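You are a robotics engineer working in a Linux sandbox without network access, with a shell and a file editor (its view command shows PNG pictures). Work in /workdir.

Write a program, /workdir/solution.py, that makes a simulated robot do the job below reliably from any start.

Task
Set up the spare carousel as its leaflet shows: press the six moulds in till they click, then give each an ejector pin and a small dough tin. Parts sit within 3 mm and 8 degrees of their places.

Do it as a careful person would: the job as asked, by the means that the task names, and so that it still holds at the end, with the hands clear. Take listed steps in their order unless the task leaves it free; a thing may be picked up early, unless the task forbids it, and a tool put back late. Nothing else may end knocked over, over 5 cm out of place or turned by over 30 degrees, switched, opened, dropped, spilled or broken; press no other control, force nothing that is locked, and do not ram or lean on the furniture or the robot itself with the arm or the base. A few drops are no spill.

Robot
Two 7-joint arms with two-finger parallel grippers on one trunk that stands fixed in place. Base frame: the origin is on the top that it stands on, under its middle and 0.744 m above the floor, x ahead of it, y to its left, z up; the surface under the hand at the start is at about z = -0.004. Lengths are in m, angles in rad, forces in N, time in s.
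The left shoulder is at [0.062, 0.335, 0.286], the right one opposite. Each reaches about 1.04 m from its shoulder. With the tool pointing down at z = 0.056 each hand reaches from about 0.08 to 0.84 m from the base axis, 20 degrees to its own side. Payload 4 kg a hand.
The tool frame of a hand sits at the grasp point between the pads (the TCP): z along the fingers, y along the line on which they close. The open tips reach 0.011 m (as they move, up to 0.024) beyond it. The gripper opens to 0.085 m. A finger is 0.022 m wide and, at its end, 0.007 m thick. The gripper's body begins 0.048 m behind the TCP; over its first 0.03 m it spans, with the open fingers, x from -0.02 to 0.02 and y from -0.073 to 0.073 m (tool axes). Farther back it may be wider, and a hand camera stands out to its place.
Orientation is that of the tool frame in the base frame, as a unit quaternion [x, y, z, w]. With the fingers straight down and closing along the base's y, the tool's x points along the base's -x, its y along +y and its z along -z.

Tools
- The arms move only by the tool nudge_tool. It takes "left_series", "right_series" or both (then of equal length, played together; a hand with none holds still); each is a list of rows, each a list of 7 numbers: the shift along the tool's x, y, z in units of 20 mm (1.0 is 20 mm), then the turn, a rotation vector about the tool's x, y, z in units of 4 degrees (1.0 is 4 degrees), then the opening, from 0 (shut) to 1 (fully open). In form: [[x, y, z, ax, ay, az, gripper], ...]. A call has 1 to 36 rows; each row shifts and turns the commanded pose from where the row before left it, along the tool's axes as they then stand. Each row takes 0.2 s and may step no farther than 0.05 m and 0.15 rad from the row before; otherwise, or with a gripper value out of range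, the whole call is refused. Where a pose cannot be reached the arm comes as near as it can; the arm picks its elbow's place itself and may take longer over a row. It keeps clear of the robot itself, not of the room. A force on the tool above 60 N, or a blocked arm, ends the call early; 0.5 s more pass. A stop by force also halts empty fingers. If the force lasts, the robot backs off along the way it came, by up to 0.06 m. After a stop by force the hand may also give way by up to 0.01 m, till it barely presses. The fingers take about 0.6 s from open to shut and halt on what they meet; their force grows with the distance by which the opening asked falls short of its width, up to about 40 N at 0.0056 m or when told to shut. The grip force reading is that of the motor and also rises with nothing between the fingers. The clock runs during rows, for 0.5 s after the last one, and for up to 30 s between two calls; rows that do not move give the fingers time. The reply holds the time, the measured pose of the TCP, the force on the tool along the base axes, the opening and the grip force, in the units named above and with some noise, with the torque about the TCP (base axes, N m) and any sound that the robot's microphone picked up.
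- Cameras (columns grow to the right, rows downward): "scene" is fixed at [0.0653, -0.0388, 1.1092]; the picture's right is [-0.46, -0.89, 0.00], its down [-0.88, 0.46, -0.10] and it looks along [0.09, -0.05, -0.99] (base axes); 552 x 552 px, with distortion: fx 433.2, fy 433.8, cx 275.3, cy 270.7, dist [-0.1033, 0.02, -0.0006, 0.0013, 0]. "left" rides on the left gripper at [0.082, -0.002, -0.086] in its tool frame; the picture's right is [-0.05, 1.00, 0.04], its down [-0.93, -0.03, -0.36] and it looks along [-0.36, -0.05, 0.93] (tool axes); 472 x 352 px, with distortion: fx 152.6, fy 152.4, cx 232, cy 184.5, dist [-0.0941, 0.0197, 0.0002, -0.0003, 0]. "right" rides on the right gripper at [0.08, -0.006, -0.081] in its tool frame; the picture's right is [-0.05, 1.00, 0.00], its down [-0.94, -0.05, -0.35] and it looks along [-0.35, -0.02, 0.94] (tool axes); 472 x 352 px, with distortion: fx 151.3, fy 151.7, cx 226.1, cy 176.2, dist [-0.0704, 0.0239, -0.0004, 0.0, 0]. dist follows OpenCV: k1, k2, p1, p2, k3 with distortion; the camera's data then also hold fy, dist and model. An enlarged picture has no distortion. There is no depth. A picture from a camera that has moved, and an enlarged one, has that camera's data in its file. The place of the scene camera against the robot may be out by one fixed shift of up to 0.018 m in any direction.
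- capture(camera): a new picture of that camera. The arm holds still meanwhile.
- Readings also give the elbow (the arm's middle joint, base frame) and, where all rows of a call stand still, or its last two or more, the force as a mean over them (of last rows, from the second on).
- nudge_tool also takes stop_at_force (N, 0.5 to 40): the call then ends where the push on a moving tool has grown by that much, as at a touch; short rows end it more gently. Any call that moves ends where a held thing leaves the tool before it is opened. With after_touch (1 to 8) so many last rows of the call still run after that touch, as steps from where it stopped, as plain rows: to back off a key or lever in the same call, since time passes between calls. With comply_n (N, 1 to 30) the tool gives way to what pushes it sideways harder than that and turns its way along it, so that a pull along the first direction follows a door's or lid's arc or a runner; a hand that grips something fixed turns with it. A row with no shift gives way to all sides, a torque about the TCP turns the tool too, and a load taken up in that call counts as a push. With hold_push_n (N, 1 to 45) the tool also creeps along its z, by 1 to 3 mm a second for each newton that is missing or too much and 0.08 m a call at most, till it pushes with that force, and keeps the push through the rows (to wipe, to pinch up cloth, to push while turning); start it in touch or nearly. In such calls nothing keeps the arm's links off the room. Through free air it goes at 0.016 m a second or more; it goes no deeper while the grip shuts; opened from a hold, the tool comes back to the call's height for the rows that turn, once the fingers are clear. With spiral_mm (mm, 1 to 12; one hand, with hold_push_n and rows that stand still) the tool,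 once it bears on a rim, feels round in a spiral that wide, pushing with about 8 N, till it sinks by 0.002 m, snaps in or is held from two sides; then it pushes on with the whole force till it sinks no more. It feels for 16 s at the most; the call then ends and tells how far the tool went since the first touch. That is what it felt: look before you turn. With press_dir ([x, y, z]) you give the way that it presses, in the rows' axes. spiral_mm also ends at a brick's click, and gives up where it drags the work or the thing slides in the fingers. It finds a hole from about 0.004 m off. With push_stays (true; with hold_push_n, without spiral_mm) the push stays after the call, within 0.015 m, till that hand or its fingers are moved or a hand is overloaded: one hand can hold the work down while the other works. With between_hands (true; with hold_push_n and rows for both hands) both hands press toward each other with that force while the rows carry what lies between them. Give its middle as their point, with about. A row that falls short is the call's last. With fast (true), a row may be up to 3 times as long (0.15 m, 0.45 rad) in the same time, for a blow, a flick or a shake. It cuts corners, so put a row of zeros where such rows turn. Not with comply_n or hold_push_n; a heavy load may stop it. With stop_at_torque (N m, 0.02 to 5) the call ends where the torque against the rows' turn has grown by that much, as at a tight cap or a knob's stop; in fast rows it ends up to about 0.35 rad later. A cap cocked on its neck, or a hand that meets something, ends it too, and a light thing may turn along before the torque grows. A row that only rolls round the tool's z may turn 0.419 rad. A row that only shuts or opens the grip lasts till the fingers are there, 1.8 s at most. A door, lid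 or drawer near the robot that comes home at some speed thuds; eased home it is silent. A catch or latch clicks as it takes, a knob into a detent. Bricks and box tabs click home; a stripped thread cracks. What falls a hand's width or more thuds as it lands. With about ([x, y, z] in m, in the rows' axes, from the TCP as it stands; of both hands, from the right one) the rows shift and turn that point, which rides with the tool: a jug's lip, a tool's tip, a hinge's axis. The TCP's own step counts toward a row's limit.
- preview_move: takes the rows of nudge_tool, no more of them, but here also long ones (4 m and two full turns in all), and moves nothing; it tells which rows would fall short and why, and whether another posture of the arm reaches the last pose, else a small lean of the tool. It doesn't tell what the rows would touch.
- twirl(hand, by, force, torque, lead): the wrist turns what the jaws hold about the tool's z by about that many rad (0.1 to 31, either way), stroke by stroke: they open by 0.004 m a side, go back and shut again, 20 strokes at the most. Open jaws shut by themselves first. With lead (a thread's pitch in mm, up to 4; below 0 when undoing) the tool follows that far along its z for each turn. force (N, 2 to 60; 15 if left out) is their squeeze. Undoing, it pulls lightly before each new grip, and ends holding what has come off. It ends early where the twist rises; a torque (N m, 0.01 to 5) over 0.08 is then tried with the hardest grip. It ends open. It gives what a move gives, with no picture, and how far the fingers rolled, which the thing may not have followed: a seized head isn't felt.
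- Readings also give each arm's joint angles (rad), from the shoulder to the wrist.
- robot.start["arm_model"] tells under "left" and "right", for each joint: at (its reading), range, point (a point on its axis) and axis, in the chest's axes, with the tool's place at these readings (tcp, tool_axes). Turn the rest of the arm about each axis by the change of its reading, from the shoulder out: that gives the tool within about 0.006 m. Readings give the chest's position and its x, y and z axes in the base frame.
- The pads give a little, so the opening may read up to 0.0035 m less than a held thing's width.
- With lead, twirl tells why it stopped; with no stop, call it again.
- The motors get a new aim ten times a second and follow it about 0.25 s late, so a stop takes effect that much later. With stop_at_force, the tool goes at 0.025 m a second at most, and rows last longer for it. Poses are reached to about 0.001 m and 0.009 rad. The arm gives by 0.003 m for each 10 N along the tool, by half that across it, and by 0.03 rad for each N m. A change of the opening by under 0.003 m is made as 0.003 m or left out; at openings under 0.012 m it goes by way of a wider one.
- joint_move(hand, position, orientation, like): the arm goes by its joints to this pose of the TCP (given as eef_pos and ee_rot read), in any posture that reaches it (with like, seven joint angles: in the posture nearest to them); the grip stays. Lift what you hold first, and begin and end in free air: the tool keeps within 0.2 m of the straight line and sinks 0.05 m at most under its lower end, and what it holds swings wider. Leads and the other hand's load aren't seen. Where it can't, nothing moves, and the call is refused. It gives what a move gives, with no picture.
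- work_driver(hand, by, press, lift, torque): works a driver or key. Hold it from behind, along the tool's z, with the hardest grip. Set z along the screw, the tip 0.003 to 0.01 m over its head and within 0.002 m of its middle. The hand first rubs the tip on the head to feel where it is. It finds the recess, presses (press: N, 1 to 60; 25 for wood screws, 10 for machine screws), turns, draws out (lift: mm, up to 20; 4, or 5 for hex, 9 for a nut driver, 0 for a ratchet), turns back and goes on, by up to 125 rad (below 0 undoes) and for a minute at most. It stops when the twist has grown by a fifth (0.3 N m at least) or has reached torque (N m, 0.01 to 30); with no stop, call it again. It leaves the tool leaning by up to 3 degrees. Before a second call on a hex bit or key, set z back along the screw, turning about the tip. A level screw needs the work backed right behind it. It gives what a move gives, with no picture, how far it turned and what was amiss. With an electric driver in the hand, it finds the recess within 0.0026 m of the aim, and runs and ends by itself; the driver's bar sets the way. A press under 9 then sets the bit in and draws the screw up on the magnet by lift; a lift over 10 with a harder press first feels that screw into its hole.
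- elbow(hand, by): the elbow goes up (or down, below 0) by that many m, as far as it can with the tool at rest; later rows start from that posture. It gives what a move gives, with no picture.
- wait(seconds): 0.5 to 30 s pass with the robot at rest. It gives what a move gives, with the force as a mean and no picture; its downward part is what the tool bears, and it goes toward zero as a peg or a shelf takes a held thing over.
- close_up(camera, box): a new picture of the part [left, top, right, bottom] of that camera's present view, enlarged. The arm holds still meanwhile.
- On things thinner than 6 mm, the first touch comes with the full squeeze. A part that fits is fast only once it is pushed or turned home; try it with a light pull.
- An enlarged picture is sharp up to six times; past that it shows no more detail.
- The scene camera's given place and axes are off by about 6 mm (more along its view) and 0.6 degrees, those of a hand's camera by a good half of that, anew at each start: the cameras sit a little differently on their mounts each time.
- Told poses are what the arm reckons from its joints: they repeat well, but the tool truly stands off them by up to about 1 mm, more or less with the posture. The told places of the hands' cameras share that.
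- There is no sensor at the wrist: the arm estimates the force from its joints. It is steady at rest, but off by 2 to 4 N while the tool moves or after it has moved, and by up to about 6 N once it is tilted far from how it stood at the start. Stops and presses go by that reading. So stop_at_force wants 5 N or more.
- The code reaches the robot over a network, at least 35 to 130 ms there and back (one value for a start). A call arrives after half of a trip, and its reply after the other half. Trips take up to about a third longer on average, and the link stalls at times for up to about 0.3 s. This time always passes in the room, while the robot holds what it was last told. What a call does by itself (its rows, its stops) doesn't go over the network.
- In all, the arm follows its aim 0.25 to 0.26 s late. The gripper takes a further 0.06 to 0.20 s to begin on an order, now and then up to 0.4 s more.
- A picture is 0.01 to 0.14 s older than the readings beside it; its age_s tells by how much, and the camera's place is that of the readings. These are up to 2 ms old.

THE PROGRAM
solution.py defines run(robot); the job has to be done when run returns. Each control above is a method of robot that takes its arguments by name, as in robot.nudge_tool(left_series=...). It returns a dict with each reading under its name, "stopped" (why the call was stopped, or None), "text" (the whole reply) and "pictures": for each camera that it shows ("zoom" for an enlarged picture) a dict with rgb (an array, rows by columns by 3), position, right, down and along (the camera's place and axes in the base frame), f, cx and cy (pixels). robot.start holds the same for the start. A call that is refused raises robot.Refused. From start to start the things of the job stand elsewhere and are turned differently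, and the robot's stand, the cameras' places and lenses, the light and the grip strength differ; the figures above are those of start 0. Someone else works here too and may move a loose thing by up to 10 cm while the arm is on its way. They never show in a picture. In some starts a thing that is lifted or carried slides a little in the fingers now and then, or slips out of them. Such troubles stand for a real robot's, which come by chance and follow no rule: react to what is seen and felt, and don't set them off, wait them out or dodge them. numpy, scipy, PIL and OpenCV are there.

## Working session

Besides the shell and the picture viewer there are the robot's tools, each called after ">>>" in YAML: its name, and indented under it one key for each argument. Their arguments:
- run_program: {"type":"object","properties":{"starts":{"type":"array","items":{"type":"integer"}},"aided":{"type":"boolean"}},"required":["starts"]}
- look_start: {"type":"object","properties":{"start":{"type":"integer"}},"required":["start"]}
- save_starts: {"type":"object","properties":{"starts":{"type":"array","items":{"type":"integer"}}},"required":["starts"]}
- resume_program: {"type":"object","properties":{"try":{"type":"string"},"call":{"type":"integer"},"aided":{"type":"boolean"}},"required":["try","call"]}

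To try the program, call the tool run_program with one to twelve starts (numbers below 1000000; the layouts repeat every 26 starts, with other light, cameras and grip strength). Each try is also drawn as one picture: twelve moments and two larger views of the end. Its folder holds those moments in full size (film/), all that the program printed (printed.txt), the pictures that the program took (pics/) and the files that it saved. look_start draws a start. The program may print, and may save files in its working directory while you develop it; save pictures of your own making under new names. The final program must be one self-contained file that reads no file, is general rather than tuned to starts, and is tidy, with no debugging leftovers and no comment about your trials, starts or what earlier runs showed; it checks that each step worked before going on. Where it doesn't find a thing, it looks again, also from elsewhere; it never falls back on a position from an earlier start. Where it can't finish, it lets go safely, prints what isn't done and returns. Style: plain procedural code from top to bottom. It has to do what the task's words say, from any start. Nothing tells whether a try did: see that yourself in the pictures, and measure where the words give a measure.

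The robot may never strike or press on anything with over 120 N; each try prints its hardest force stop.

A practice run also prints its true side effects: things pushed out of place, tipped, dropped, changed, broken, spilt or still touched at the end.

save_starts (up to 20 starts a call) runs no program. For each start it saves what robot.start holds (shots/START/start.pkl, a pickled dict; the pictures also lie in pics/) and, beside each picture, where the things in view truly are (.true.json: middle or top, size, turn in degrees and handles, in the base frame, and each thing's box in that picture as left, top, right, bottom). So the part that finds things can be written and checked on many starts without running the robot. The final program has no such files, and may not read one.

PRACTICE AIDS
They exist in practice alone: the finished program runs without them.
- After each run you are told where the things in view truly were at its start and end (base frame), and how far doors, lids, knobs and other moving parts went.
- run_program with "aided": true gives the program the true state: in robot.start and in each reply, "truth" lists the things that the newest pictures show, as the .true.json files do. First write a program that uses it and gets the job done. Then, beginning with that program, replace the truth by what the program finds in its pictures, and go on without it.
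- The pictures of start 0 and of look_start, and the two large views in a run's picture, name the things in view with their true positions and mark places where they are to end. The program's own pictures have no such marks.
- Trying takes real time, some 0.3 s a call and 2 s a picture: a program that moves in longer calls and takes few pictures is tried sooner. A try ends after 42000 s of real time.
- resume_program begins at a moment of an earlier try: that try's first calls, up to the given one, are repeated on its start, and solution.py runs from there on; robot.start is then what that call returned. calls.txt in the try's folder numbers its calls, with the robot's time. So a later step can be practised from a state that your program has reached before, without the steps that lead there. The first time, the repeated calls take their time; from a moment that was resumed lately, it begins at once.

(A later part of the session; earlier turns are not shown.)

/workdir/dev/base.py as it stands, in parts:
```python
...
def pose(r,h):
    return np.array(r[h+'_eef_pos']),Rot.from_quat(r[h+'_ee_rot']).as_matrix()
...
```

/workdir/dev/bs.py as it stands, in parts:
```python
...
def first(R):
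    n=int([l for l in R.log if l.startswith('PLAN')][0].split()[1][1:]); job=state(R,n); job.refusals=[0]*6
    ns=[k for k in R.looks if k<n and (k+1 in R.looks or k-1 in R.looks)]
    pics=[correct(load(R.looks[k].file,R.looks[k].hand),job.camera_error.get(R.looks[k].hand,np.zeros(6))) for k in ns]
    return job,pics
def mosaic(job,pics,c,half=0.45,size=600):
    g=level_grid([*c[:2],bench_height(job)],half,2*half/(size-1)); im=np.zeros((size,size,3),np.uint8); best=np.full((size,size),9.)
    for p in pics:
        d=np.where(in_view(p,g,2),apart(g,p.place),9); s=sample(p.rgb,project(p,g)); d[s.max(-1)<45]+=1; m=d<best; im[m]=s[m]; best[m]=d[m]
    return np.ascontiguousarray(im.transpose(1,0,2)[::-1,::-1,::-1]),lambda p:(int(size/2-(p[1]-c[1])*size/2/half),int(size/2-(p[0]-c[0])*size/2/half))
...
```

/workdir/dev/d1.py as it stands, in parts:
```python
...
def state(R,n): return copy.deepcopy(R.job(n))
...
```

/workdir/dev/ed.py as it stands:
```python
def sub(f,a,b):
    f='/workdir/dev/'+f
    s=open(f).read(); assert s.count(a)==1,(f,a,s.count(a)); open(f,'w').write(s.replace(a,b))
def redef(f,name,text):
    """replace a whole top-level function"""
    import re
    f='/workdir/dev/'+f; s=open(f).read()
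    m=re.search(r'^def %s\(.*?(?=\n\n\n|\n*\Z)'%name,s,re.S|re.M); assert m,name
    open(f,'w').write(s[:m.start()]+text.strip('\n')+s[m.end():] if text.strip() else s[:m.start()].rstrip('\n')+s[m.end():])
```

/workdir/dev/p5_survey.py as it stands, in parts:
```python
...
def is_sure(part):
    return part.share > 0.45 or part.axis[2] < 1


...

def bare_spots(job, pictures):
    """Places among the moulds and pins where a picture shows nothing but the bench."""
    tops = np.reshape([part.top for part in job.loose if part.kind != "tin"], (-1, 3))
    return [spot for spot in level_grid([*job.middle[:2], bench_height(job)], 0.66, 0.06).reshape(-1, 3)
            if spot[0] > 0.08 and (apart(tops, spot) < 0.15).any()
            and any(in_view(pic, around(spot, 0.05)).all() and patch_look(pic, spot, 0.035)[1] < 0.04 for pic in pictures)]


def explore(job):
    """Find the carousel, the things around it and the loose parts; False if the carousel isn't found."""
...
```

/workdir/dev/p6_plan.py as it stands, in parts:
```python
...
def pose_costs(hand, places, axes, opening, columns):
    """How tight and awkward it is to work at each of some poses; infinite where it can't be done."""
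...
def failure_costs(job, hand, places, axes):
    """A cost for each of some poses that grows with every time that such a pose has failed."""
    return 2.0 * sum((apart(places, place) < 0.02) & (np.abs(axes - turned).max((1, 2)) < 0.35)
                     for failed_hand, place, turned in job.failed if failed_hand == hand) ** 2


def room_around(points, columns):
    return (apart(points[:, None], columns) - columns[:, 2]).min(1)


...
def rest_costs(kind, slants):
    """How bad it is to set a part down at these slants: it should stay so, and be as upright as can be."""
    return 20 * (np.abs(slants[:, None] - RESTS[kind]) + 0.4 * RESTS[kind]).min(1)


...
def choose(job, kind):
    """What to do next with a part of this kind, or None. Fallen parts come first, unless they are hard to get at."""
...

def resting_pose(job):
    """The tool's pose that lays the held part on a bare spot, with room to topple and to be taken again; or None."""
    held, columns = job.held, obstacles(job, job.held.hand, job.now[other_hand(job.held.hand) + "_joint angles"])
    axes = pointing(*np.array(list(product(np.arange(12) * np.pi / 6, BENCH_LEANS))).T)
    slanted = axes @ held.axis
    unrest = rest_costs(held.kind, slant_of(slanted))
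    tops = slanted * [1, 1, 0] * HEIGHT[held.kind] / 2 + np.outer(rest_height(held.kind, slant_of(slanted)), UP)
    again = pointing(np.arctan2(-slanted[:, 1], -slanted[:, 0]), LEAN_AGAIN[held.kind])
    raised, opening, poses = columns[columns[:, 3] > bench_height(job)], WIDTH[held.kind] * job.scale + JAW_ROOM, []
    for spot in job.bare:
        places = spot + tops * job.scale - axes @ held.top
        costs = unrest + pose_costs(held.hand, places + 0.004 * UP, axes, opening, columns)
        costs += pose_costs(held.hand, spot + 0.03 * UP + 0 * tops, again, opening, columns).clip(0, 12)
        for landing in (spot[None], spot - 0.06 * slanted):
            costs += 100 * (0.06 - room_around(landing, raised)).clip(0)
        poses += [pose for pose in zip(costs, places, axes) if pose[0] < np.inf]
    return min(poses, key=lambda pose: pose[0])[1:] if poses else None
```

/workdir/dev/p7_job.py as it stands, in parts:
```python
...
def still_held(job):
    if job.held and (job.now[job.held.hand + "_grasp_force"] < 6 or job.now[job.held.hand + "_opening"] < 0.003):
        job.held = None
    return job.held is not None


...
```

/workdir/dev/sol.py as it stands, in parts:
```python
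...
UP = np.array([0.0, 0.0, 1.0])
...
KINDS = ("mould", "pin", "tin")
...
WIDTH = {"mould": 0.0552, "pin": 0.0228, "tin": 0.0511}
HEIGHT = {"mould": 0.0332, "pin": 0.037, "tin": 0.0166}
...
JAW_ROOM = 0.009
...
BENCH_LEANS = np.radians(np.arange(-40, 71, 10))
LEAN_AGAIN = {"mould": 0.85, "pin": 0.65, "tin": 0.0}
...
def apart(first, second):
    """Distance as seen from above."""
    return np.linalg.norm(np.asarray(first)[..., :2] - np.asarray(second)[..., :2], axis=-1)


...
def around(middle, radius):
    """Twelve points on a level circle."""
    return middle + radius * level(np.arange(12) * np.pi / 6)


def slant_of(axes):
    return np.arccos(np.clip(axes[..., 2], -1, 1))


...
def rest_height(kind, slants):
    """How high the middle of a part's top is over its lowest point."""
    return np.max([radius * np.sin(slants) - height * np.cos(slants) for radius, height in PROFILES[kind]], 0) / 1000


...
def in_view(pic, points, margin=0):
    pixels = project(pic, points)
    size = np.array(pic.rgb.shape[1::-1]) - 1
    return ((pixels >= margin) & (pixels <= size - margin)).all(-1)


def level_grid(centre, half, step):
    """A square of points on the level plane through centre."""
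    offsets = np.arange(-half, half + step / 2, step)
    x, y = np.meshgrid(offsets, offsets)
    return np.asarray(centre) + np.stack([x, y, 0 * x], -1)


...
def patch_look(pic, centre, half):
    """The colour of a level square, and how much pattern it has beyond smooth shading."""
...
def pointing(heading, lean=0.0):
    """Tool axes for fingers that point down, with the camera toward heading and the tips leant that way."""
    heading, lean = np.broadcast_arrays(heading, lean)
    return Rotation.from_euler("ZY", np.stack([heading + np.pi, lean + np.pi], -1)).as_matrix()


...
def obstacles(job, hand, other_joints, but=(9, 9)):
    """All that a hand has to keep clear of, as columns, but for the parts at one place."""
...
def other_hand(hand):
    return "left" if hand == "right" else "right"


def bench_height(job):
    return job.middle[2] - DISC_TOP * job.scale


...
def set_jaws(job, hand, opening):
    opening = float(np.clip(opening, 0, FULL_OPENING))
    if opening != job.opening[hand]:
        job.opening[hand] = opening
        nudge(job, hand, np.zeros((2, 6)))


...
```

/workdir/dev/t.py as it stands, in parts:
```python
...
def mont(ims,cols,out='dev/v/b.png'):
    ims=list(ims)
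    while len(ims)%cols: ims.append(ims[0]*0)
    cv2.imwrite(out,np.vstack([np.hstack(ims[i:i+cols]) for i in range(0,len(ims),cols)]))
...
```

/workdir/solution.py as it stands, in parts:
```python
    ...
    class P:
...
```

```bash
cd /workdir && cat dev/p3_arm.py dev/p4_move.py
```

```text
# ---------------------------------------------------------------- a model of the arms

def pointing(heading, lean=0.0):
    """Tool axes for fingers that point down, with the camera toward heading and the tips leant that way."""
    heading, lean = np.broadcast_arrays(heading, lean)
    return Rotation.from_euler("ZY", np.stack([heading + np.pi, lean + np.pi], -1)).as_matrix()


def bearing_of(hand, place):
    offset = place - SHOULDER[hand]
    return np.arctan2(offset[..., 1], offset[..., 0])


def posture(hand, place, axes):
    """Joint angles with the elbow straight up, for a pose of the tool or for rows of poses."""
    wrist = place - WRIST_TO_TOOL * axes[..., 2]
    bearing = bearing_of(hand, wrist)
    out, up = apart(wrist, SHOULDER[hand]), wrist[..., 2] - SHOULDER[hand][2]
    bend = np.arccos(np.clip((out ** 2 + up ** 2 - UPPER_ARM ** 2 - FOREARM ** 2) / (2 * UPPER_ARM * FOREARM), -1, 1))
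    pitch = np.arctan2(out, up) - np.arctan2(FOREARM * np.sin(bend), UPPER_ARM + FOREARM * np.cos(bend))
    forearm = Rotation.from_euler("ZY", np.stack([bearing, pitch + bend], -1))
    local = forearm.inv().as_matrix() @ (axes * [-1, -1, 1])
    roll = np.arctan(local[..., 1, 2] / (local[..., 0, 2] + 1e-9))
    rest = Rotation.from_rotvec(-roll[..., None] * UP).as_matrix() @ local
    flex, spin = np.arctan2(rest[..., 0, 2], rest[..., 2, 2]), np.arctan2(rest[..., 1, 0], rest[..., 1, 1])
    side = SIDE[hand]
    return np.stack([side * bearing, pitch, 0 * pitch, bend, -side * roll, flex, -side * spin], -1)


def within_limits(joints, slack=0.0):
    return ((joints > LOWEST_JOINTS - slack) & (joints < HIGHEST_JOINTS + slack)).all(-1)


def links(hand, joints):
    """Elbow, wrist, tool place and tool axes for rows of joint angles."""
    side = SIDE[hand]
    angles = np.atleast_2d(joints) * [side, 1, -side, 1, -side, 1, -side]
    upper = Rotation.from_euler("ZY", angles[:, :2])
    forearm = upper * Rotation.from_euler("ZY", angles[:, 2:4])
    axes = (forearm * Rotation.from_euler("ZYZ", angles[:, 4:])).as_matrix() * [-1, -1, 1]
    elbow = SHOULDER[hand] + UPPER_ARM * upper.apply(UP)
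    wrist = elbow + FOREARM * forearm.apply(UP)
    return elbow, wrist, wrist + WRIST_TO_TOOL * axes[..., 2], axes


def tip_reach(opening):
    """How far the finger tips reach beyond the tool's point."""
    return np.interp(opening, [0, 0.022, 0.04, 0.0545, 0.07, 0.085], [0.024, 0.0237, 0.0224, 0.0201, 0.0162, 0.0107])


def hand_spheres(opening):
    """The hand as spheres in the tool frame, the fingers first: x, y, z, radius and the room wanted around each."""
    half, tip = opening / 2, tip_reach(opening)
    side = [(x, half + 0.004, tip - 0.004, 0.005, 0.01) for x in (-0.007, 0.007)]
    side += [(0, half + 0.005, tip - 0.019, 0.012, 0.01), (0, half + 0.012, tip - 0.037, 0.015, 0.012),
             (0, half + 0.017, tip - 0.055, 0.018, 0.015), (0, 0.05, -0.07, 0.023, 0.02),
             (0.055, 0.025, -0.152, 0.035, 0.04)]
    body = [(0, 0, -0.095, 0.042, 0.025), (-0.04, 0, -0.09, 0.026, 0.03), (0.087, 0, -0.097, 0.032, 0.04)]
    body += [(0, 0, z, 0.05, 0.04) for z in (-0.15, -0.2, -0.25, -0.31)]
    return np.array([(x, sign * y, *rest) for x, y, *rest in side for sign in (-1, 1)] + body)


def arm_spheres(hand, joints, spheres):
    """Middles (for each row of joints), radii and wanted room of the hand's spheres and the arm's."""
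    elbow, wrist, place, axes = links(hand, joints)
    arm = [elbow + share * (wrist - elbow) for share in (0, 0.25, 0.5, 0.75)]
    arm += [elbow + share * (SHOULDER[hand] - elbow) for share in (0.2, 0.4)]
    middles = np.hstack([place[:, None] + spheres[:, :3] @ axes.transpose(0, 2, 1), np.stack(arm, 1)])
    return middles, np.r_[spheres[:, 3], [0.06] * len(arm)], np.r_[spheres[:, 4], [0.04] * len(arm)]


def crowding(hand, joints, spheres, columns):
    """For each row of joints and each sphere: 0 with all the room it wants, 1 where it meets a column."""
    middles, radii, wanted = arm_spheres(hand, joints, spheres)
    result = np.zeros(middles.shape[:2])
    for index, points in enumerate(middles.transpose(1, 0, 2)):
        margin, centre = radii[index] + wanted[index], points.mean(0)
        near = columns[(columns[:, 3] > points[:, 2].min() - margin)
                       & (apart(columns, centre) - columns[:, 2] < apart(points, centre).max() + margin)]
        beside, above = apart(points[:, None], near) - near[:, 2], points[:, 2:] - near[:, 3]
        gaps = np.hypot(beside.clip(0), above.clip(0)) + np.maximum(beside, above).clip(None, 0)
        result[:, index] = (margin - gaps.min(1, initial=margin)) / wanted[index]
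    return result


def collides(tight):
    """For rows of crowding: whether the hand or the arm meets something, or the fingers do more than graze it."""
    return (tight[:, :FINGER_SPHERES].max(1) > 1.25) | (tight[:, FINGER_SPHERES:].max(1) > 1)


def part_column(job, part):
    slant = slant_of(part.axis)
    radius = (WIDTH[part.kind] + 0.6 * HEIGHT[part.kind] * np.sin(slant)) * job.scale / 2 + 0.002
    return (*middle_of(part)[:2], radius, part.top[2] + rest_height(part.kind, np.pi - slant) * job.scale)


def obstacles(job, hand, other_joints, but=(9, 9)):
    """All that a hand has to keep clear of, as columns, but for the parts at one place."""
    middles, radii, _ = arm_spheres(other_hand(hand), other_joints, hand_spheres(FULL_OPENING))
    columns = TRUNK_COLUMNS + [(x, y, radius, 1.0) for (x, y, _), radius in zip(middles[0], radii)]
    x, y, top = job.middle
    columns += [(x, y, 9.0, bench_height(job)), (x, y, DISC_RADIUS * job.scale, top), (x, y, 0.012, top + 0.012)]
    columns += [(*seat[:2], 0.029 * job.scale, top + SEATED_TOP["tin" if count == 3 else "mould"] * job.scale)
                for seat, count in zip(job.seats, job.filled) if count and apart(seat, but) > 0.012]
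    columns += [part_column(job, part) for part in job.loose if apart(part.top, but) > 0.012]
    return np.vstack([columns, job.clutter])


def other_hand(hand):
    return "left" if hand == "right" else "right"


def bench_height(job):
    return job.middle[2] - DISC_TOP * job.scale


def seated_top(job, kind, seat):
    return job.seats[seat] + SEATED_TOP[kind] * job.scale * UP


def waiting_seats(job, kind):
    return [seat for seat in range(6) if job.filled[seat] == KINDS.index(kind) and job.refusals[seat] < 3]


def parking_pose(job, hand):
    """An arm folded up, and swung outward as far as it takes to leave the work to the other one."""
    for bearing in SIDE[hand] * np.radians(np.arange(45, -86, -10)):
        place = SHOULDER[hand] * [1, 1, 0] + 0.3 * level(bearing) + SURVEY_HEIGHT * UP
        if apart(place, job.middle) > 0.85:
            break
    return place, pointing(bearing)


def detours(hand, joints):
    """A posture, and others with the tool raised above it or drawn toward the middle of its reach."""
    _, _, place, axes = links(hand, joints)
    inward = (0.38 - apart(place, SHOULDER[hand])) * level(bearing_of(hand, place))
    top = max(SURVEY_HEIGHT - place[0, 2], 0)
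    places = np.vstack([place + share * inward + rise * UP for share, rise in
                        ((0, 0.05), (0.2, 0.1), (0.6, 0.03), (1, 0.06), (0, top), (1, top), (1.3, top))])
    others = posture(hand, places, axes)
    flipped = abs(others[:, 4] - joints[4]) > 1.6
    others[flipped, 4:] = (others[flipped, 4:] * [1, -1, 1] + [0, np.pi, 0]) % (2 * np.pi) - np.pi
    return [joints, *others[within_limits(others)]]


def route(hand, start, goal, spheres, columns):
    """The shortest way by the joints that is no tighter than its ends, as postures; None if all collide."""
    allowed = np.maximum(crowding(hand, [start, goal], spheres, columns).max(0), 0.3) + 0.1
    ways = [np.array([start, first, second, goal]) for first in detours(hand, start) for second in detours(hand, goal)]
    best, least = None, 0.6
    for way in sorted(ways, key=lambda way: np.abs(np.diff(way, axis=0)).sum()):
        steps = [np.linspace(a, b, 2 + int(np.abs((b - a) * [4, 4, 4, 3, 2, 2, 1]).max() / 0.2))
                 for a, b in zip(way, way[1:])]
        excess = (crowding(hand, np.vstack(steps), spheres, columns) - allowed).max()
        if excess < least:
            best, least = way, excess
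        if least <= 0:
            break
    return best


# ---------------------------------------------------------------- moving and looking

def command(job, control, **arguments):
    """Use a control, keep its readings and note a click; True unless it was stopped."""
    job.now = control(**arguments)
    heard = job.now["text"].partition("heard:")[2]
    job.clicked = job.clicked or "snap" in heard or "click" in heard
    return not job.now["stopped"]


def tool_pose(readings, hand):
    return np.array(readings[hand + "_eef_pos"]), Rotation.from_quat(readings[hand + "_ee_rot"]).as_matrix()


def nudge(job, hand, rows, **options):
    """Play rows of shifts (m) and turns (rad) in the tool's axes, with the jaws as last set."""
    series = [[*(row[:3] / 0.02), *(np.degrees(row[3:]) / 4), job.opening[hand] / FULL_OPENING] for row in rows]
    return command(job, job.robot.nudge_tool, **{hand + "_series": np.array(series).tolist()}, **options)


def set_jaws(job, hand, opening):
    opening = float(np.clip(opening, 0, FULL_OPENING))
    if opening != job.opening[hand]:
        job.opening[hand] = opening
        nudge(job, hand, np.zeros((2, 6)))


def slide(job, hand, place, axes=None, step=0.02, **options):
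    """A short straight move; True unless it was stopped."""
    here, turned = tool_pose(job.now, hand)
    spin = np.zeros(3) if axes is None else Rotation.from_matrix(turned.T @ axes).as_rotvec()
    count = min(1 + int(max(np.linalg.norm(place - here) / step, np.linalg.norm(spin) / 0.08)), 36)
    frames = turned @ Rotation.from_rotvec(np.outer(np.arange(count), spin / count)).as_matrix()
    return nudge(job, hand, np.c_[(place - here) @ frames, np.tile(spin, (count, 1))] / count, **options)


def lower(job, hand, place, axes, force, step=0.004):
    """Go toward a pose till something is met twice at the same height; how far above the pose that is."""
    height = np.inf
    for _ in range(4):
        free = slide(job, hand, place, axes, step, stop_at_force=force)
        before, height = height, job.now[hand + "_eef_pos"][2] - place[2]
        if free or before - height < 0.001:
            break
    return height


def rise(job, hand, by):
    return slide(job, hand, tool_pose(job.now, hand)[0] + by * UP)


def swing(job, hand, joints):
    """Go to a posture by the joints, in halves if it is too far at once; True if the arm got there."""
    _, _, places, frames = links(hand, joints)
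    try:
        free = command(job, job.robot.joint_move, hand=hand, position=places[0].tolist(),
                       orientation=Rotation.from_matrix(frames[0]).as_quat().tolist(), like=joints.tolist())
    except job.robot.Refused:
        half = (joints - job.now[hand + "_joint angles"]) / 2
        return abs(half).max() > 0.25 and swing(job, hand, joints - half) and swing(job, hand, joints)
    late_report = "left the tool" in job.now["text"] and not job.held
    return free or (late_report and swing(job, hand, joints))


def travel(job, hand, place, axes):
    """Go to a pose in free air by a clear way; True if the tool got there."""
    goal = posture(hand, place, axes)
    start = np.array(job.now[hand + "_joint angles"])
    spheres = hand_spheres(job.now[hand + "_opening"])
    columns = obstacles(job, hand, job.now[other_hand(hand) + "_joint angles"])
    if not within_limits(goal) or collides(crowding(hand, goal, spheres, columns) - 0.05)[0]:
        return False
    if job.held and job.held.hand == hand:
        spheres = np.vstack([spheres, (*middle_of(job.held), 0.03, 0.015)])
    way = route(hand, start, goal, spheres, columns)
    if way is None:
        return False
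    job.parked.discard(hand)
    for first, second in zip(way, way[1:]):
        legs = int(np.ceil(np.abs((second - first) * [1, 1, 0.2, 0.7, 0.7, 0.6, 0.2]).max()))
        if not all(swing(job, hand, joints) for joints in np.linspace(first, second, legs + 1)[1:]):
            return False
    return np.linalg.norm(tool_pose(job.now, hand)[0] - place) < 0.01


def park(job, hand):
    if hand not in job.parked and travel(job, hand, *parking_pose(job, hand)):
        job.parked.add(hand)


def capture(job, hand):
    picture = as_picture(job.robot.capture(camera=hand)["pictures"][hand], hand)
    return correct(picture, job.camera_error.get(hand, np.zeros(6)))


def look(job, hand, points):
    """An enlarged picture from a hand's camera that takes in these points."""
    view = as_picture(job.robot.start["pictures"][hand])
    (first_place, first_axes), (place, axes) = tool_pose(job.robot.start, hand), tool_pose(job.now, hand)
    view.place, view.axes = place + axes @ first_axes.T @ (view.place - first_place), axes @ first_axes.T @ view.axes
    size = np.array(view.rgb.shape[1::-1])
    pixels = project(view, np.reshape(points, (-1, 3))).clip(0, size)
    half = size * max((np.ptp(pixels, axis=0) / size).max(), 1 / 6) / 2
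    middle = np.clip((pixels.min(0) + pixels.max(0)) / 2, half, size - half)
    box = np.round(np.r_[middle - half, middle + half]).astype(int).tolist()
    picture = as_picture(job.robot.close_up(camera=hand, box=box)["pictures"]["zoom"], hand)
    return correct(picture, job.camera_error.get(hand, np.zeros(6)))


def view_from_above(job, hand, target, radius, height, turn, aside=0.0):
    """Move over a target, as far as reach and room allow, and take its picture; None if that can't be done."""
    park(job, other_hand(hand))
    heading = bearing_of(hand, target) + turn
    wish = target - 0.025 * level(heading) + aside * level(heading + np.pi / 2)
    out = np.clip(apart(wish, SHOULDER[hand]), 0.27, 0.58) * level(bearing_of(hand, wish))
    places = level_grid(SHOULDER[hand] * [1, 1, 0] + out + height * UP, 0.18, 0.02).reshape(-1, 3)
    places = places[abs(apart(places, SHOULDER[hand]) - 0.425) < 0.156]
    columns = obstacles(job, hand, job.now[other_hand(hand) + "_joint angles"])
    spheres = hand_spheres(FULL_OPENING) + [0, 0, 0, 0.01, 0.02]
    tight = crowding(hand, posture(hand, places, pointing(heading)), spheres, columns).max(1)
    if not travel(job, hand, places[np.argmin(apart(places, wish) + tight ** 4)], pointing(heading)):
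        return None
    set_jaws(job, hand, FULL_OPENING)
    return look(job, hand, around(target, radius))
```

```bash
cd /workdir && cat dev/log.py dev/x2.py dev/res.py dev/bs.py dev/t.py dev/d1.py; grep -n "def patch_look" -A22 dev/p2_vision.py
```

```text
# ---- dev logging
np.set_printoptions(precision=4, suppress=True, linewidth=200)
_command = command
_N = [0]
def command(job, control, **a):
    _N[0] += 1
    hand = a.get("hand") or ("left" if "left_series" in a else "right")
    rows = a.get(hand + "_series")
    what = "jm %s q %s" % (np.array(a["position"]), np.round(a["like"], 2)) if "like" in a else "nudge n%d d%s g%.1f %s" % (len(rows), np.round(np.sum(rows, 0)[:3] * 20, 1), rows[-1][6] * 85, {k: v for k, v in a.items() if "series" not in k and "dir" not in k} or "") if rows else str(a)
    try:
        ok = _command(job, control, **a)
    except job.robot.Refused as e:
        print("  !! REFUSED", hand, what, e)
        raise
    r = job.now
    x = [l for l in r["text"].split("\n") if not l.startswith(("t:", "left_", "right_", "chest", "left joints", "right joints", "stops so far"))]
    x = [l[:18] + "..force" if "changed by as much" in l else l for l in x]
    print("   #%d %.0f %s %s -> %s F%s op %.1f/%.0f q3 %.2f %s" % (_N[0], r["t"], hand[0], what, np.array(r[hand + "_eef_pos"]), r[hand + "_wrist_force"], r[hand + "_opening"] * 1000, r[hand + "_grasp_force"], r[hand + "_joint angles"][2], x or ""))
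    return ok
def _wrap(name, before=None, after=None):
    f = globals().get(name)
    def g(*a, **k):
        if before: before(*a, **k)
        r = f(*a, **k)
        if after: after(r, *a, **k)
        return r
    if f: globals()[name] = g
def _count(*a, **k): _N[0] += 1
def _loose(job): return " | ".join(k + " " + " ".join("%d,%d(%.2f%s)" % (p.top[0] * 1000, p.top[1] * 1000, p.share, "" if p.axis[2] > .97 else " ax%s" % np.round(p.axis, 2)) for p in job.loose if p.kind == k) for k in KINDS)
_S = {}
def _save(job):
    import pickle, copy
    _S[_N[0]] = copy.deepcopy({k: v for k, v in vars(job).items() if k not in ("robot", "now")} | {"now": {k: v for k, v in job.now.items() if k != "pictures"}})
_wrap("capture", _count)
_wrap("look", _count, lambda r, job, *a: (print("   #%d look" % _N[0]), _save(job)))
_wrap("explore", None, lambda r, job: print("EXPLORED", r, job.middle, "scale %.4f" % job.scale, job.camera_error, "\nLOOSE", _loose(job)))
def _lean(axes, axis): return np.degrees(np.arctan2(axis @ axes[:, 0], -axis @ axes[:, 2]))
_T = [0]
def _tic(*a): _T[0] = __import__("time").time()
def _toc(): return "%.1fs" % (__import__("time").time() - _T[0])
_wrap("choose", _tic, lambda p, job, kind: (_save(job), print("PLAN #%d" % _N[0], kind, job.filled, *((p.hand, p.part.top, "" if p.part.axis[2] == 1 else np.round(p.part.axis, 2), "seat", p.seat, "tilt %.0f lean %.0f cost %.2f" % (_lean(p.take_axes, UP), _lean(p.take_axes, p.part.axis), p.risk)) if p else ("NONE", _loose(job))), _toc())))
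_wrap("take", None, lambda r, job, *a: r or print("TAKE FAILED #%d" % _N[0], _loose(job)))
_wrap("put", lambda *a: _P.append(1), lambda r, job, *a: (_P.clear(), r or print("PUT FAILED #%d" % _N[0])))
_wrap("travel", None, lambda r, job, hand, place, axes: r or print("TRAVEL FAILED #%d" % _N[0], hand, place))
_wrap("look_again", None, lambda r, job, hand, part, *a: print("  AGAIN", *(("d", (r.top - part.top) * 1000, "" if r.axis[2] == 1 else np.round(r.axis, 2), "%.2f" % r.share) if r else ("GONE",))))
_wrap("has_room", None, lambda r, *a: r or print("NO ROOM #%d" % _N[0]))
_wrap("search", lambda job, kind, *a: print("SEARCH #%d" % _N[0], kind, a[0]), lambda r, job, kind, *a: print("FOUND #%d" % _N[0], _loose(job).split(" | ")[KINDS.index(kind)]))
_wrap("tumbled_parts", _tic, lambda r, *a: print("  TUMBLED", _toc(), *("%.2f %s %s" % (p.share, np.round(p.top * 1000), np.round(p.axis, 2)) for p in r[:2])))
_wrap("fit_held", None, lambda r, pic, kind, scale, top, axis, T: print("AIM held d", (r[0] - top) @ T * 1000, "axis", axis @ T, r[1] @ T, "share %.2f" % r[2]))
_A = []
_wrap("aim", lambda job, plan: _A.append(job.seats[plan.seat].copy()), lambda r, job, plan: print("AIM target", (job.seats[plan.seat] - _A[-1]) * 1000) if r else print("NO TARGET #%d" % _N[0]))
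_L = [None]
_wrap("fit_upright", None, lambda r, *a: _L.__setitem__(0, r))
_wrap("secure", None, lambda r, job, kind, seat: _Q and print("COUNTED #%d" % _N[0], kind, seat))
_Q = []
_wrap("search", lambda *a: _Q.append(1), lambda *a: _Q.clear())
_wrap("drag", lambda job, plan: print("DRAG #%d" % _N[0]))
_wrap("is_seated", None, lambda r, job, hand, kind, seat: _Q or print("SEATED" if r else "NOT SEATED #%d" % _N[0], kind, (_L[0][0] - seated_top(job, kind, seat)) * 1000, "%.2f" % _L[0][1]))
_wrap("fish_out", lambda job, seat: print("FISH #%d" % _N[0], seat))
_wrap("press_home", None, lambda r, job, *a: print("HOME PRESS #%d" % _N[0], job.clicked))
_wrap("resting_pose", None, lambda r, job: print("REST #%d" % _N[0], *((r[0], "tilt %.0f" % _lean(r[1], UP), "axis", np.round(r[1] @ job.held.axis, 2)) if r else ("NONE",))))
_fill = fill
def fill(job, kind):
    r = _fill(job, kind)
    if not r: print("STAGE FAILED", kind)
    return (r or GO_ON) and kind != STOP_AFTER
_P = []
_travel = travel
_R = []
def travel(job, hand, place, axes):
    """let go of parts on the way on purpose, to practise recovery"""
    if not _R: _R.append(np.random.default_rng(SEED + int(job.robot.start["pictures"]["left"]["f"] * 1000)))
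    rng = _R[0]
    if job.held and _P and _P.pop() and rng.random() < DROP[job.held.kind] and abs(_lean(tool_pose(job.now, hand)[1], UP) - _lean(axes, UP)) < 20:
        here, turned = tool_pose(job.now, hand)
        d = unit((place - here) * [1, 1, 0]); u = rng.uniform(-0.3, 1)
        if u > 0: _travel(job, hand, here + max(u * np.linalg.norm(place - here) - 0.09, 0) * d, turned if u < 0.5 else axes)
        step = list(d * (u > 0) * 0.03 @ tool_pose(job.now, hand)[1] / 0.02) + [0, 0, 0]
        g = job.opening[hand] / FULL_OPENING; o = min((job.now[hand + "_opening"] + 0.008) / FULL_OPENING, 1)
        print("DROPPING #%d u %.2f" % (_N[0], u))
        command(job, job.robot.nudge_tool, **{hand + "_series": [[float(x) for x in r] for r in [step + [g], step + [g], step + [o], [0] * 6 + [o], [0] * 6 + [o]]]})
        job.opening[hand] = o * FULL_OPENING
        return False
    return _travel(job, hand, place, axes)
_TRUTH = {}
_everywhere = search_everywhere
def search_everywhere(job, kind):
    """cut short in practice"""
    if not SHORT: return _everywhere(job, kind)
    for spot in (job.mishaps[-1:] + [job.middle]):
        search(job, kind, spot, job.loose)
        plan = choose(job, kind)
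        if plan: return plan
SHORT = False
WEAK = 99
_press = press
def press(job, hand, force, **k): return _press(job, hand, min(force, WEAK) if job.held else force, **k)
GO_ON = True
STOP_AFTER = None
SEED = 0
DROP = {"mould": 0, "pin": 0, "tin": 0}
_run = run
def run(robot):
    import traceback, pickle
    class Proxy:
        def __getattr__(self, name):
            if name != "close_up": return getattr(robot, name)
            def close_up(**k):
                r = robot.close_up(**k); _TRUTH[_N[0]] = r.get("truth"); return r
            return close_up
    try:
        _run(Proxy())
    except Exception:
        traceback.print_exc(file=__import__("sys").stdout)
        print("CRASH")
    pickle.dump(_S, open("states.pkl", "wb"))
    pickle.dump(_TRUTH, open("truth.pkl", "wb"))
    print("END #%d" % _N[0])
    print("=" * 1500)
def experiment(job):
    search(job,"mould",np.array([0.55,0.25,0]),job.loose)
    fill(job,"mould")
"""build a solution.py that resumes a logged run: python3 dev/res.py RUN n body.py"""
import sys,pickle,base64,zlib,glob,json,numpy as np
run,n,body=sys.argv[1],int(sys.argv[2]),sys.argv[3]
st=pickle.load(open(f'/workdir/runs/{run}/states.pkl','rb'))[n]
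k=int(run.split('start')[1])
start=pickle.load(open(f'/workdir/shots/{k}/start.pkl','rb'))
for p in start['pictures'].values(): p['rgb']=np.zeros_like(p['rgb'])
blob=base64.b64encode(zlib.compress(pickle.dumps((st,start))))
src=''.join(open(f).read() for f in sorted(glob.glob('/workdir/dev/p[0-9]*.py')))+open('/workdir/dev/log.py').read()
src+=open(body).read()+f'''

def _run(robot):
    import pickle,base64,zlib
    st,start=pickle.loads(zlib.decompress(base64.b64decode({blob!r})))
    class P:
        def __getattr__(s,k): return start if k=="start" else getattr(robot,k)
    st.setdefault("refusals",[0]*6); job=SimpleNamespace(**st); job.robot=P(); _N[0]={n}
    experiment(job)
'''
open('/workdir/solution.py','w').write(src)
from d1 import *
def runs():
    seen={}
    for d in sorted(glob.glob('/workdir/runs/0[12]*_start*')):
        if os.path.exists(d+'/states.pkl') and 'EXPLORED' in open(d+'/printed.txt').read() and int(d.split('/')[-1][:3])>=14: seen[int(d.split('start')[1])%26]=d.split('/')[-1]
    return [seen[k] for k in sorted(seen)]
def first(R):
    n=int([l for l in R.log if l.startswith('PLAN')][0].split()[1][1:]); job=state(R,n); job.refusals=[0]*6
    ns=[k for k in R.looks if k<n and (k+1 in R.looks or k-1 in R.looks)]
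    pics=[correct(load(R.looks[k].file,R.looks[k].hand),job.camera_error.get(R.looks[k].hand,np.zeros(6))) for k in ns]
    return job,pics
def mosaic(job,pics,c,half=0.45,size=600):
    g=level_grid([*c[:2],bench_height(job)],half,2*half/(size-1)); im=np.zeros((size,size,3),np.uint8); best=np.full((size,size),9.)
    for p in pics:
        d=np.where(in_view(p,g,2),apart(g,p.place),9); s=sample(p.rgb,project(p,g)); d[s.max(-1)<45]+=1; m=d<best; im[m]=s[m]; best[m]=d[m]
    return np.ascontiguousarray(im.transpose(1,0,2)[::-1,::-1,::-1]),lambda p:(int(size/2-(p[1]-c[1])*size/2/half),int(size/2-(p[0]-c[0])*size/2/half))
if __name__=='__main__':
    print(runs()); ims=[]
    for r in ('021_start30','021_start26','020_start50','021_start28','021_start59','020_start25'):
        job,pics=first(Run(r)); im,P=mosaic(job,pics,job.middle+[0,0.15,0],size=480)
        for b in job.bare: cv2.drawMarker(im,P(b),(0,255,0),0,8)
        ims.append(im[30:-30])
    mont(ims,3,'/workdir/dev/v/b.png')
import sys,json,glob,os,time,pickle
sys.path.insert(0,'/workdir/dev'); os.environ.get('NB') or os.system('sh /workdir/dev/build.sh')
import sol as S
from sol import *
np.set_printoptions(precision=4,suppress=True,linewidth=170)
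def load(f,hand=None):
    f=f[:-4] if f.endswith('.png') else f
    c=json.load(open(f+'.json')); c['rgb']=cv2.imread(f+'.png')[:,:,::-1].copy(); p=as_picture(c,hand); p.name=f.split('/')[-1]; return p
def draw(pic,kind,scale,top,axis=UP,im=None,k=2,col=(0,0,255)):
    if im is None: im=cv2.resize(pic.rgb[:,:,::-1],None,fx=k,fy=k,interpolation=cv2.INTER_CUBIC)
    pts,*_=visible_edges(kind,*view_of(pic,top,axis)); ac=unit(np.cross(axis,pic.place-top)); F=np.stack([np.cross(ac,axis),ac,axis])
    for u in project(pic,top+scale*pts@F): cv2.circle(im,tuple(int(x) for x in np.round(((u+.5)*k-.5)*8)),6,col,-1,cv2.LINE_AA,3)
    return im
def mont(ims,cols,out='dev/v/b.png'):
    ims=list(ims)
    while len(ims)%cols: ims.append(ims[0]*0)
    cv2.imwrite(out,np.vstack([np.hstack(ims[i:i+cols]) for i in range(0,len(ims),cols)]))
import re
class Run:
    """pictures and job states of a logged run, by call number"""
    def __init__(s,name):
        s.dir=d='/workdir/runs/'+name; s.name=name
        s.states=pickle.load(open(d+'/states.pkl','rb')); s.log=open(d+'/printed.txt').read().split('\n')
        files=sorted(glob.glob(d+'/pics/*_zoom.png'),key=lambda f:int(f.split('/')[-1].split('_')[0]))
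        s.looks={}; hand=None; kind=None; k=0
        for i,l in enumerate(s.log):
            m=re.match(r'   #\d+ \d+ ([lr]) ',l)
            if m: hand={'l':'left','r':'right'}[m[1]]
            if l.startswith('PLAN'): kind=l.split()[2]; m=re.search(r'seat (\d)',l); seat=int(m[1]) if m else None
            m=re.match(r'   #(\d+) look',l)
            if m:
                what=s.log[i+1].split()[0] if not s.log[i+1].startswith('   #') else ''
                s.looks[int(m[1])]=SimpleNamespace(n=int(m[1]),file=files[k] if k<len(files) else None,hand=hand,kind=kind,what=what,seat=seat if kind else None,line=s.log[i+1]); k+=1
    def job(s,n): return SimpleNamespace(**s.states[n])
    def pic(s,n):
        L=s.looks[n]; return correct(load(L.file,L.hand),s.states[n]['camera_error'].get(L.hand,np.zeros(6)))
def truth(start):
    T={}
    for s in [start]+[int(x) for x in os.listdir('/workdir/shots') if int(x)%26==start%26]:
        for f in glob.glob(f'/workdir/shots/{s}/pics/*.true.json'):
            for t in json.load(open(f))['things']:
                k=t['name'].split()[-1]; c=np.array(t['centre'])
                if not any(apart(c,o)<0.012 for o in T.get(k,[])): T.setdefault(k,[]).append(c)
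    return T
from t import *
import copy
def state(R,n): return copy.deepcopy(R.job(n))
def plot(job,c=None,half=0.5,size=700):
    c=job.middle if c is None else c
    im=np.full((size,size,3),255,np.uint8); k=size/2/half
    P=lambda p:(int(size/2-(p[1]-c[1])*k),int(size/2-(p[0]-c[0])*k))
    hand=list(job.camera_error)[0]
    cols=obstacles(job,hand,job.now[other_hand(hand)+'_joint angles'])
    for x,y,r,t in sorted(cols.tolist(),key=lambda c:c[3]):
        v=int(np.clip(t/0.3,0,1)*255); col=cv2.applyColorMap(np.uint8([[v]]),cv2.COLORMAP_JET)[0,0].tolist()
        if r>20: 
            n=unit(np.array([x,y])); p=np.array([x,y])-r*n; cv2.line(im,P(p+2*n[::-1]*[1,-1]),P(p-2*n[::-1]*[1,-1]),(0,0,0),2)
        elif r<1: cv2.circle(im,P((x,y)),max(int(r*k),2),col,-1 if r<0.01 else 1)
    for b in job.bare: cv2.drawMarker(im,P(b),(0,160,0),0,8)
    return im
def why(job,hand,part,grip,lean,n=3):
    tilt = Rotation.from_euler("ZY", [np.arctan2(part.axis[1], part.axis[0]), slant_of(part.axis)])
    axes = tilt.as_matrix() @ pointing(np.arange(36) * np.pi / 18, lean); places=grip_place(job,part,grip,axes)
    columns = obstacles(job, hand, posture(other_hand(hand), *parking_pose(job, other_hand(hand))), part.top)
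    J=[posture(hand,p,axes) for p in (places,places+LIFT*UP,hover_place(places,axes))]
    ok=within_limits(np.array(J)).all(0)&(axes[:,2,2]<-0.3)&(abs(axes[:,2,1])<0.4)
    T=np.array([crowding(hand,j,hand_spheres(grip.width+JAW_ROOM),columns) for j in J[::2]])
    return [(round(float(T[:,i].max()),2),'lean %.0f'%np.degrees(lean),'head %d'%(i*10),'hover' if T[1,i].max()>T[0,i].max() else 'grip','sph %d'%T[:,i].max(0).argmax()) for i in np.flatnonzero(ok)]
if __name__=='__main__':
  ims=[]
  for r,n,kind,xy in (('014_start3',421,'pin',(0.555,-0.589)),('014_start3',447,'tin',(0.383,-0.697)),('014_start12',627,'tin',(0.129,-0.365)),('014_start1',700,'tin',(0.35,-0.116))):
    job=state(Run(r),n); p=min(job.loose,key=lambda p:apart(p.top,xy)); print(r,kind,p.top,p.axis)
    for hand in job.camera_error:
        for foot in (0,1):
            print(' ',hand,foot,sorted(sum([why(job,hand,p,grip_on(job,kind,foot),l) for l in np.radians(np.arange(-180,180,10))],[]))[:3])
    if n!=447: ims.append(plot(job,size=600))
  mont(ims,3,'/workdir/dev/v/b.png')
252:def patch_look(pic, centre, half):
253-    """The colour of a level square, and how much pattern it has beyond smooth shading."""
254-    face = np.float32(sample(pic.rgb, project(pic, level_grid(centre, half, half / 7))))
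255-    shading = np.polynomial.polynomial.polyvander2d(*np.indices(face.shape[:2]).reshape(2, -1), [2, 2])
256-    grey = face.mean(-1).ravel()
257-    pattern = grey - shading @ np.linalg.lstsq(shading, grey, rcond=None)[0]
258-    return np.median(face, (0, 1)), pattern.std() / max(np.median(grey), 1)
259-
260-
261-def is_grey(colours):
262-    return colours.min(-1) > 0.62 * colours.max(-1)
263-
264-
265-def right_colour(pic, kind, top, slack=1.0):
266-    """Dough is yellow; moulds and pins are grey, and the head of a pin is plain and bright."""
267-    colour, pattern = patch_look(pic, top, 0.24 * WIDTH[kind])
268-    red, green, blue = colour
269-    if kind == "tin":
270-        return blue < 0.7 * green and 0.5 * red < green < 1.15 * red
271-    ground = np.median(sample(pic.rgb, project(pic, around(top, 0.016)[None])))
272-    return is_grey(colour) and (kind == "mould" or pattern < 0.04 * slack and slack * colour.mean() > 0.9 * ground)
273-
274-
```

```bash
cd /workdir/dev && cat > e.py <<'EOF'
from ed import *
redef('p5_survey.py','bare_spots','''def bare_spots(job, pictures):
    """Places on the bench where a mould stands now, or near the moulds and pins where a picture shows nothing."""
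    spots = level_grid([*job.middle[:2], bench_height(job)], 0.66, 0.03).reshape(-1, 3)
    mould, pin = (np.min([apart(spots, top) for top in [(9, 9), *(part.top for part in job.loose if part.kind == kind)]], 0)
                  for kind in KINDS[:2])
    plain = [spot for spot in spots[(mould > 0.03) & (np.minimum(mould, pin) < 0.15) & (spots[:, 0] > 0.08)]
             if any(in_view(pic, around(spot, 0.05)).all() and patch_look(pic, spot, 0.035)[1] < 0.04 for pic in pictures)]
    return np.vstack([spots[mould <= 0.03], *plain])
''')
redef('p6_plan.py','resting_pose','''def resting_pose(job):
    """The tool's pose that lays the held part on a bare spot, with room to topple and to be taken again; or None."""
    held, columns = job.held, obstacles(job, job.held.hand, job.now[other_hand(job.held.hand) + "_joint angles"])
    axes = pointing(*np.array(list(product(np.arange(12) * np.pi / 6, BENCH_LEANS))).T)
    slanted = axes @ held.axis
    unrest = rest_costs(held.kind, slant_of(slanted))
    tops = slanted * [1, 1, 0] * HEIGHT[held.kind] / 2 + np.outer(rest_height(held.kind, slant_of(slanted)), UP)
    again = pointing(np.arctan2(-slanted[:, 1], -slanted[:, 0]), LEAN_AGAIN[held.kind])
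    raised, opening, poses = columns[columns[:, 3] > bench_height(job)], WIDTH[held.kind] * job.scale + JAW_ROOM, []
    spots = job.bare[room_around(job.bare, raised) > 0.03]
    for spot in spots[::len(spots) // 80 + 1]:
        places = spot + tops * job.scale - axes @ held.top
        costs = unrest + pose_costs(held.hand, places + 0.004 * UP, axes, opening, columns)
        costs += pose_costs(held.hand, spot + 0.03 * UP + 0 * tops, again, opening, columns).clip(0, 25)
        costs += failure_costs(job, held.hand, places, axes)
        for landing in (spot[None], spot - 0.06 * slanted):
            costs += 100 * (0.06 - room_around(landing, raised)).clip(0)
        poses += [pose for pose in zip(costs, places, axes) if pose[0] < np.inf]
    return min(poses, key=lambda pose: pose[0])[1:] if poses else None
''')
sub('p7_job.py','''    job.held = None
    set_jaws(job, hand, WIDTH[kind] * job.scale + 2 * JAW_ROOM)''','''    job.held = None
    job.failed += [(hand, *origin), (hand, place, axes)]
    set_jaws(job, hand, WIDTH[kind] * job.scale + 2 * JAW_ROOM)''')
EOF
python3 e.py; grep -n "REST #\|^PLAN\|DRAG" ../runs/023*/printed.txt | head -20; ls ../runs | tail -3
cat > q.py <<'EOF'
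from bs import *
ims=[]
for r in ('021_start30','021_start26','020_start50','021_start28','021_start59','020_start25'):
    job,pics=first(Run(r)); t=time.time(); job.bare=bare_spots(job,pics); print(len(job.bare),time.time()-t); im,P=mosaic(job,pics,job.middle+[0,0.15,0],size=480)
    for b in job.bare: cv2.drawMarker(im,P(b),(0,255,0),0,4)
    ims.append(im[30:-30])
mont(ims,3,'/workdir/dev/v/b.png')
EOF
python3 q.py
```

```text
10:PLAN #285 mould [0, 1, 1, 1, 1, 1] left [ 0.5969  0.2098 -0.0013] [ 0.   -0.08 -1.  ] seat None tilt 52 lean -133 cost 21.67 1.3s
13:DRAG #287
29:PLAN #299 mould [0, 1, 1, 1, 1, 1] left [ 0.5776  0.2663 -0.0033] [-0.  0. -1.] seat None tilt -30 lean 150 cost 0.22 1.0s
42:REST #309 [0.5699 0.3156 0.0322] tilt 60 axis [ 0.87 -0.5  -0.01]
66:PLAN #329 mould [0, 1, 1, 1, 1, 1] left [0.5973 0.3039 0.0255] [ 0.87 -0.5  -0.  ] seat None tilt 50 lean 140 cost 0.07 1.4s
82:REST #342 [0.5782 0.3693 0.0352] tilt 50 axis [ 0.87  0.5  -0.01]
103:PLAN #359 mould [0, 1, 1, 1, 1, 1] left [0.5948 0.3787 0.0258] [0.86 0.51 0.01] seat None tilt 50 lean 140 cost 0.06 1.1s
119:REST #372 [0.5784 0.3695 0.0347] tilt 50 axis [ 0.86  0.5  -0.01]
137:PLAN #386 mould [0, 1, 1, 1, 1, 1] left [0.5949 0.3783 0.0259] [0.87 0.5  0.01] seat None tilt 51 lean 140 cost 0.06 1.0s
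153:REST #399 [0.5789 0.3697 0.0342] tilt 50 axis [ 0.87  0.5  -0.01]
171:PLAN #413 mould [0, 1, 1, 1, 1, 1] left [0.5948 0.3782 0.0256] [0.87 0.5  0.  ] seat None tilt 50 lean 140 cost 0.06 1.2s
187:REST #426 [0.5793 0.3699 0.0347] tilt 50 axis [ 0.87  0.5  -0.01]
206:PLAN #441 mould [0, 1, 1, 1, 1, 1] left [0.5947 0.3781 0.0258] [0.87 0.49 0.01] seat None tilt 51 lean 140 cost 0.05 1.0s
222:REST #454 [0.5788 0.3696 0.0353] tilt 50 axis [ 0.87  0.49 -0.01]
240:PLAN #468 mould [0, 1, 1, 1, 1, 1] left [0.594  0.3781 0.0255] [ 0.87  0.5  -0.01] seat None tilt 49 lean 140 cost 0.06 0.9s
256:REST #481 [0.5781 0.3692 0.0337] tilt 50 axis [ 0.87  0.49 -0.  ]
275:PLAN #496 mould [0, 1, 1, 1, 1, 1] left [0.5952 0.3788 0.026 ] [0.87 0.49 0.02] seat None tilt 51 lean 140 cost 0.05 1.1s
291:REST #509 [0.5789 0.3697 0.0348] tilt 50 axis [ 0.87  0.5  -0.01]
309:PLAN #523 mould [0, 1, 1, 1, 1, 1] left [0.595  0.3786 0.0262] [0.87 0.49 0.03] seat None tilt 51 lean 140 cost 0.06 1.3s
325:REST #536 [0.5781 0.3693 0.0347] tilt 50 axis [ 0.87  0.5  -0.02]
021_start40
021_start59
023_start30
98 0.9935457706451416
146 0.8797004222869873
74 0.7104523181915283
138 0.9131557941436768
188 1.0246357917785645
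101 0.7122688293457031
```

View /workdir/dev/v/b.png

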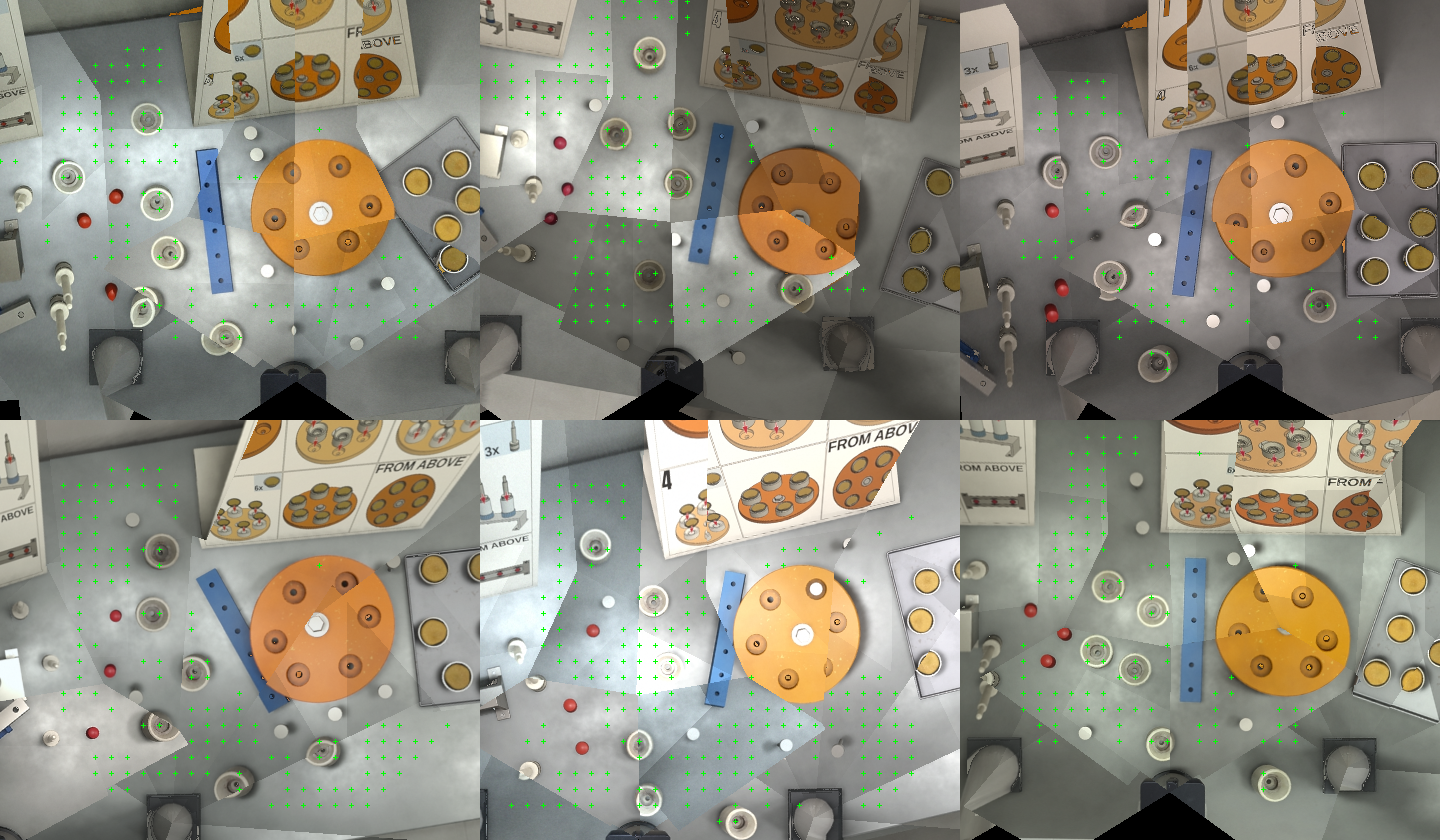

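```bash
cd /workdir/dev && cat > e.py <<'EOF'
from ed import *
redef('p5_survey.py','bare_spots','''def bare_spots(job, pictures):
    """The places where the moulds stand, and others among the moulds and pins where a picture shows only the bench."""
    tops = np.reshape([part.top for part in job.loose if part.kind != "tin"], (-1, 3))
    plain = [spot for spot in level_grid([*job.middle[:2], bench_height(job)], 0.66, 0.03).reshape(-1, 3)
             if spot[0] > 0.08 and (apart(tops, spot) < 0.15).any()
             and any(in_view(pic, around(spot, 0.05)).all() and patch_look(pic, spot, 0.035)[1] < 0.04 for pic in pictures)]
    stands = [[*part.top[:2], bench_height(job)] for part in job.loose if part.kind == "mould" and is_sure(part)]
    return np.reshape(plain + stands, (-1, 3))
''')
sub('p6_plan.py','''    spots = job.bare[room_around(job.bare, raised) > 0.03]
    for spot in spots[::len(spots) // 80 + 1]:
''','''    for spot in job.bare[room_around(job.bare, raised) > 0.03]:
''')
EOF
python3 e.py
cat > q.py <<'EOF'
from bs import *
job0,pics=first(Run('021_start30')); bare=bare_spots(job0,pics)
R=Run('023_start30'); print(sorted(R.states)[:30])
for n in (329,):
    job=state(R,n); job.bare=bare
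    p=choose(job,'mould'); print(p.hand,p.part.top,p.part.axis,p.risk)
    job.held=SimpleNamespace(hand=p.hand,kind='mould',top=(p.part.top-p.place)@p.take_axes,axis=p.part.axis@p.take_axes)
    job.loose=[q for q in job.loose if q is not p.part]
    t=time.time(); pl,ax=resting_pose(job); print(pl,ax@job.held.axis,time.time()-t)
pickle.dump(bare,open('/tmp/bare30.pkl','wb'))
EOF
python3 q.py
```

```text
[281, 283, 285, 295, 297, 299, 302, 305, 325, 327, 329, 335, 338, 355, 357, 359, 365, 368, 382, 384, 386, 392, 395, 409, 411, 413, 419, 422, 437, 439]
left [0.5973 0.3039 0.0255] [ 0.8657 -0.5006 -0.0035] 0.07083926846434814
[0.5441 0.3369 0.0339] [-0.5567 -0.3214 -0.766 ] 4.662445783615112
```

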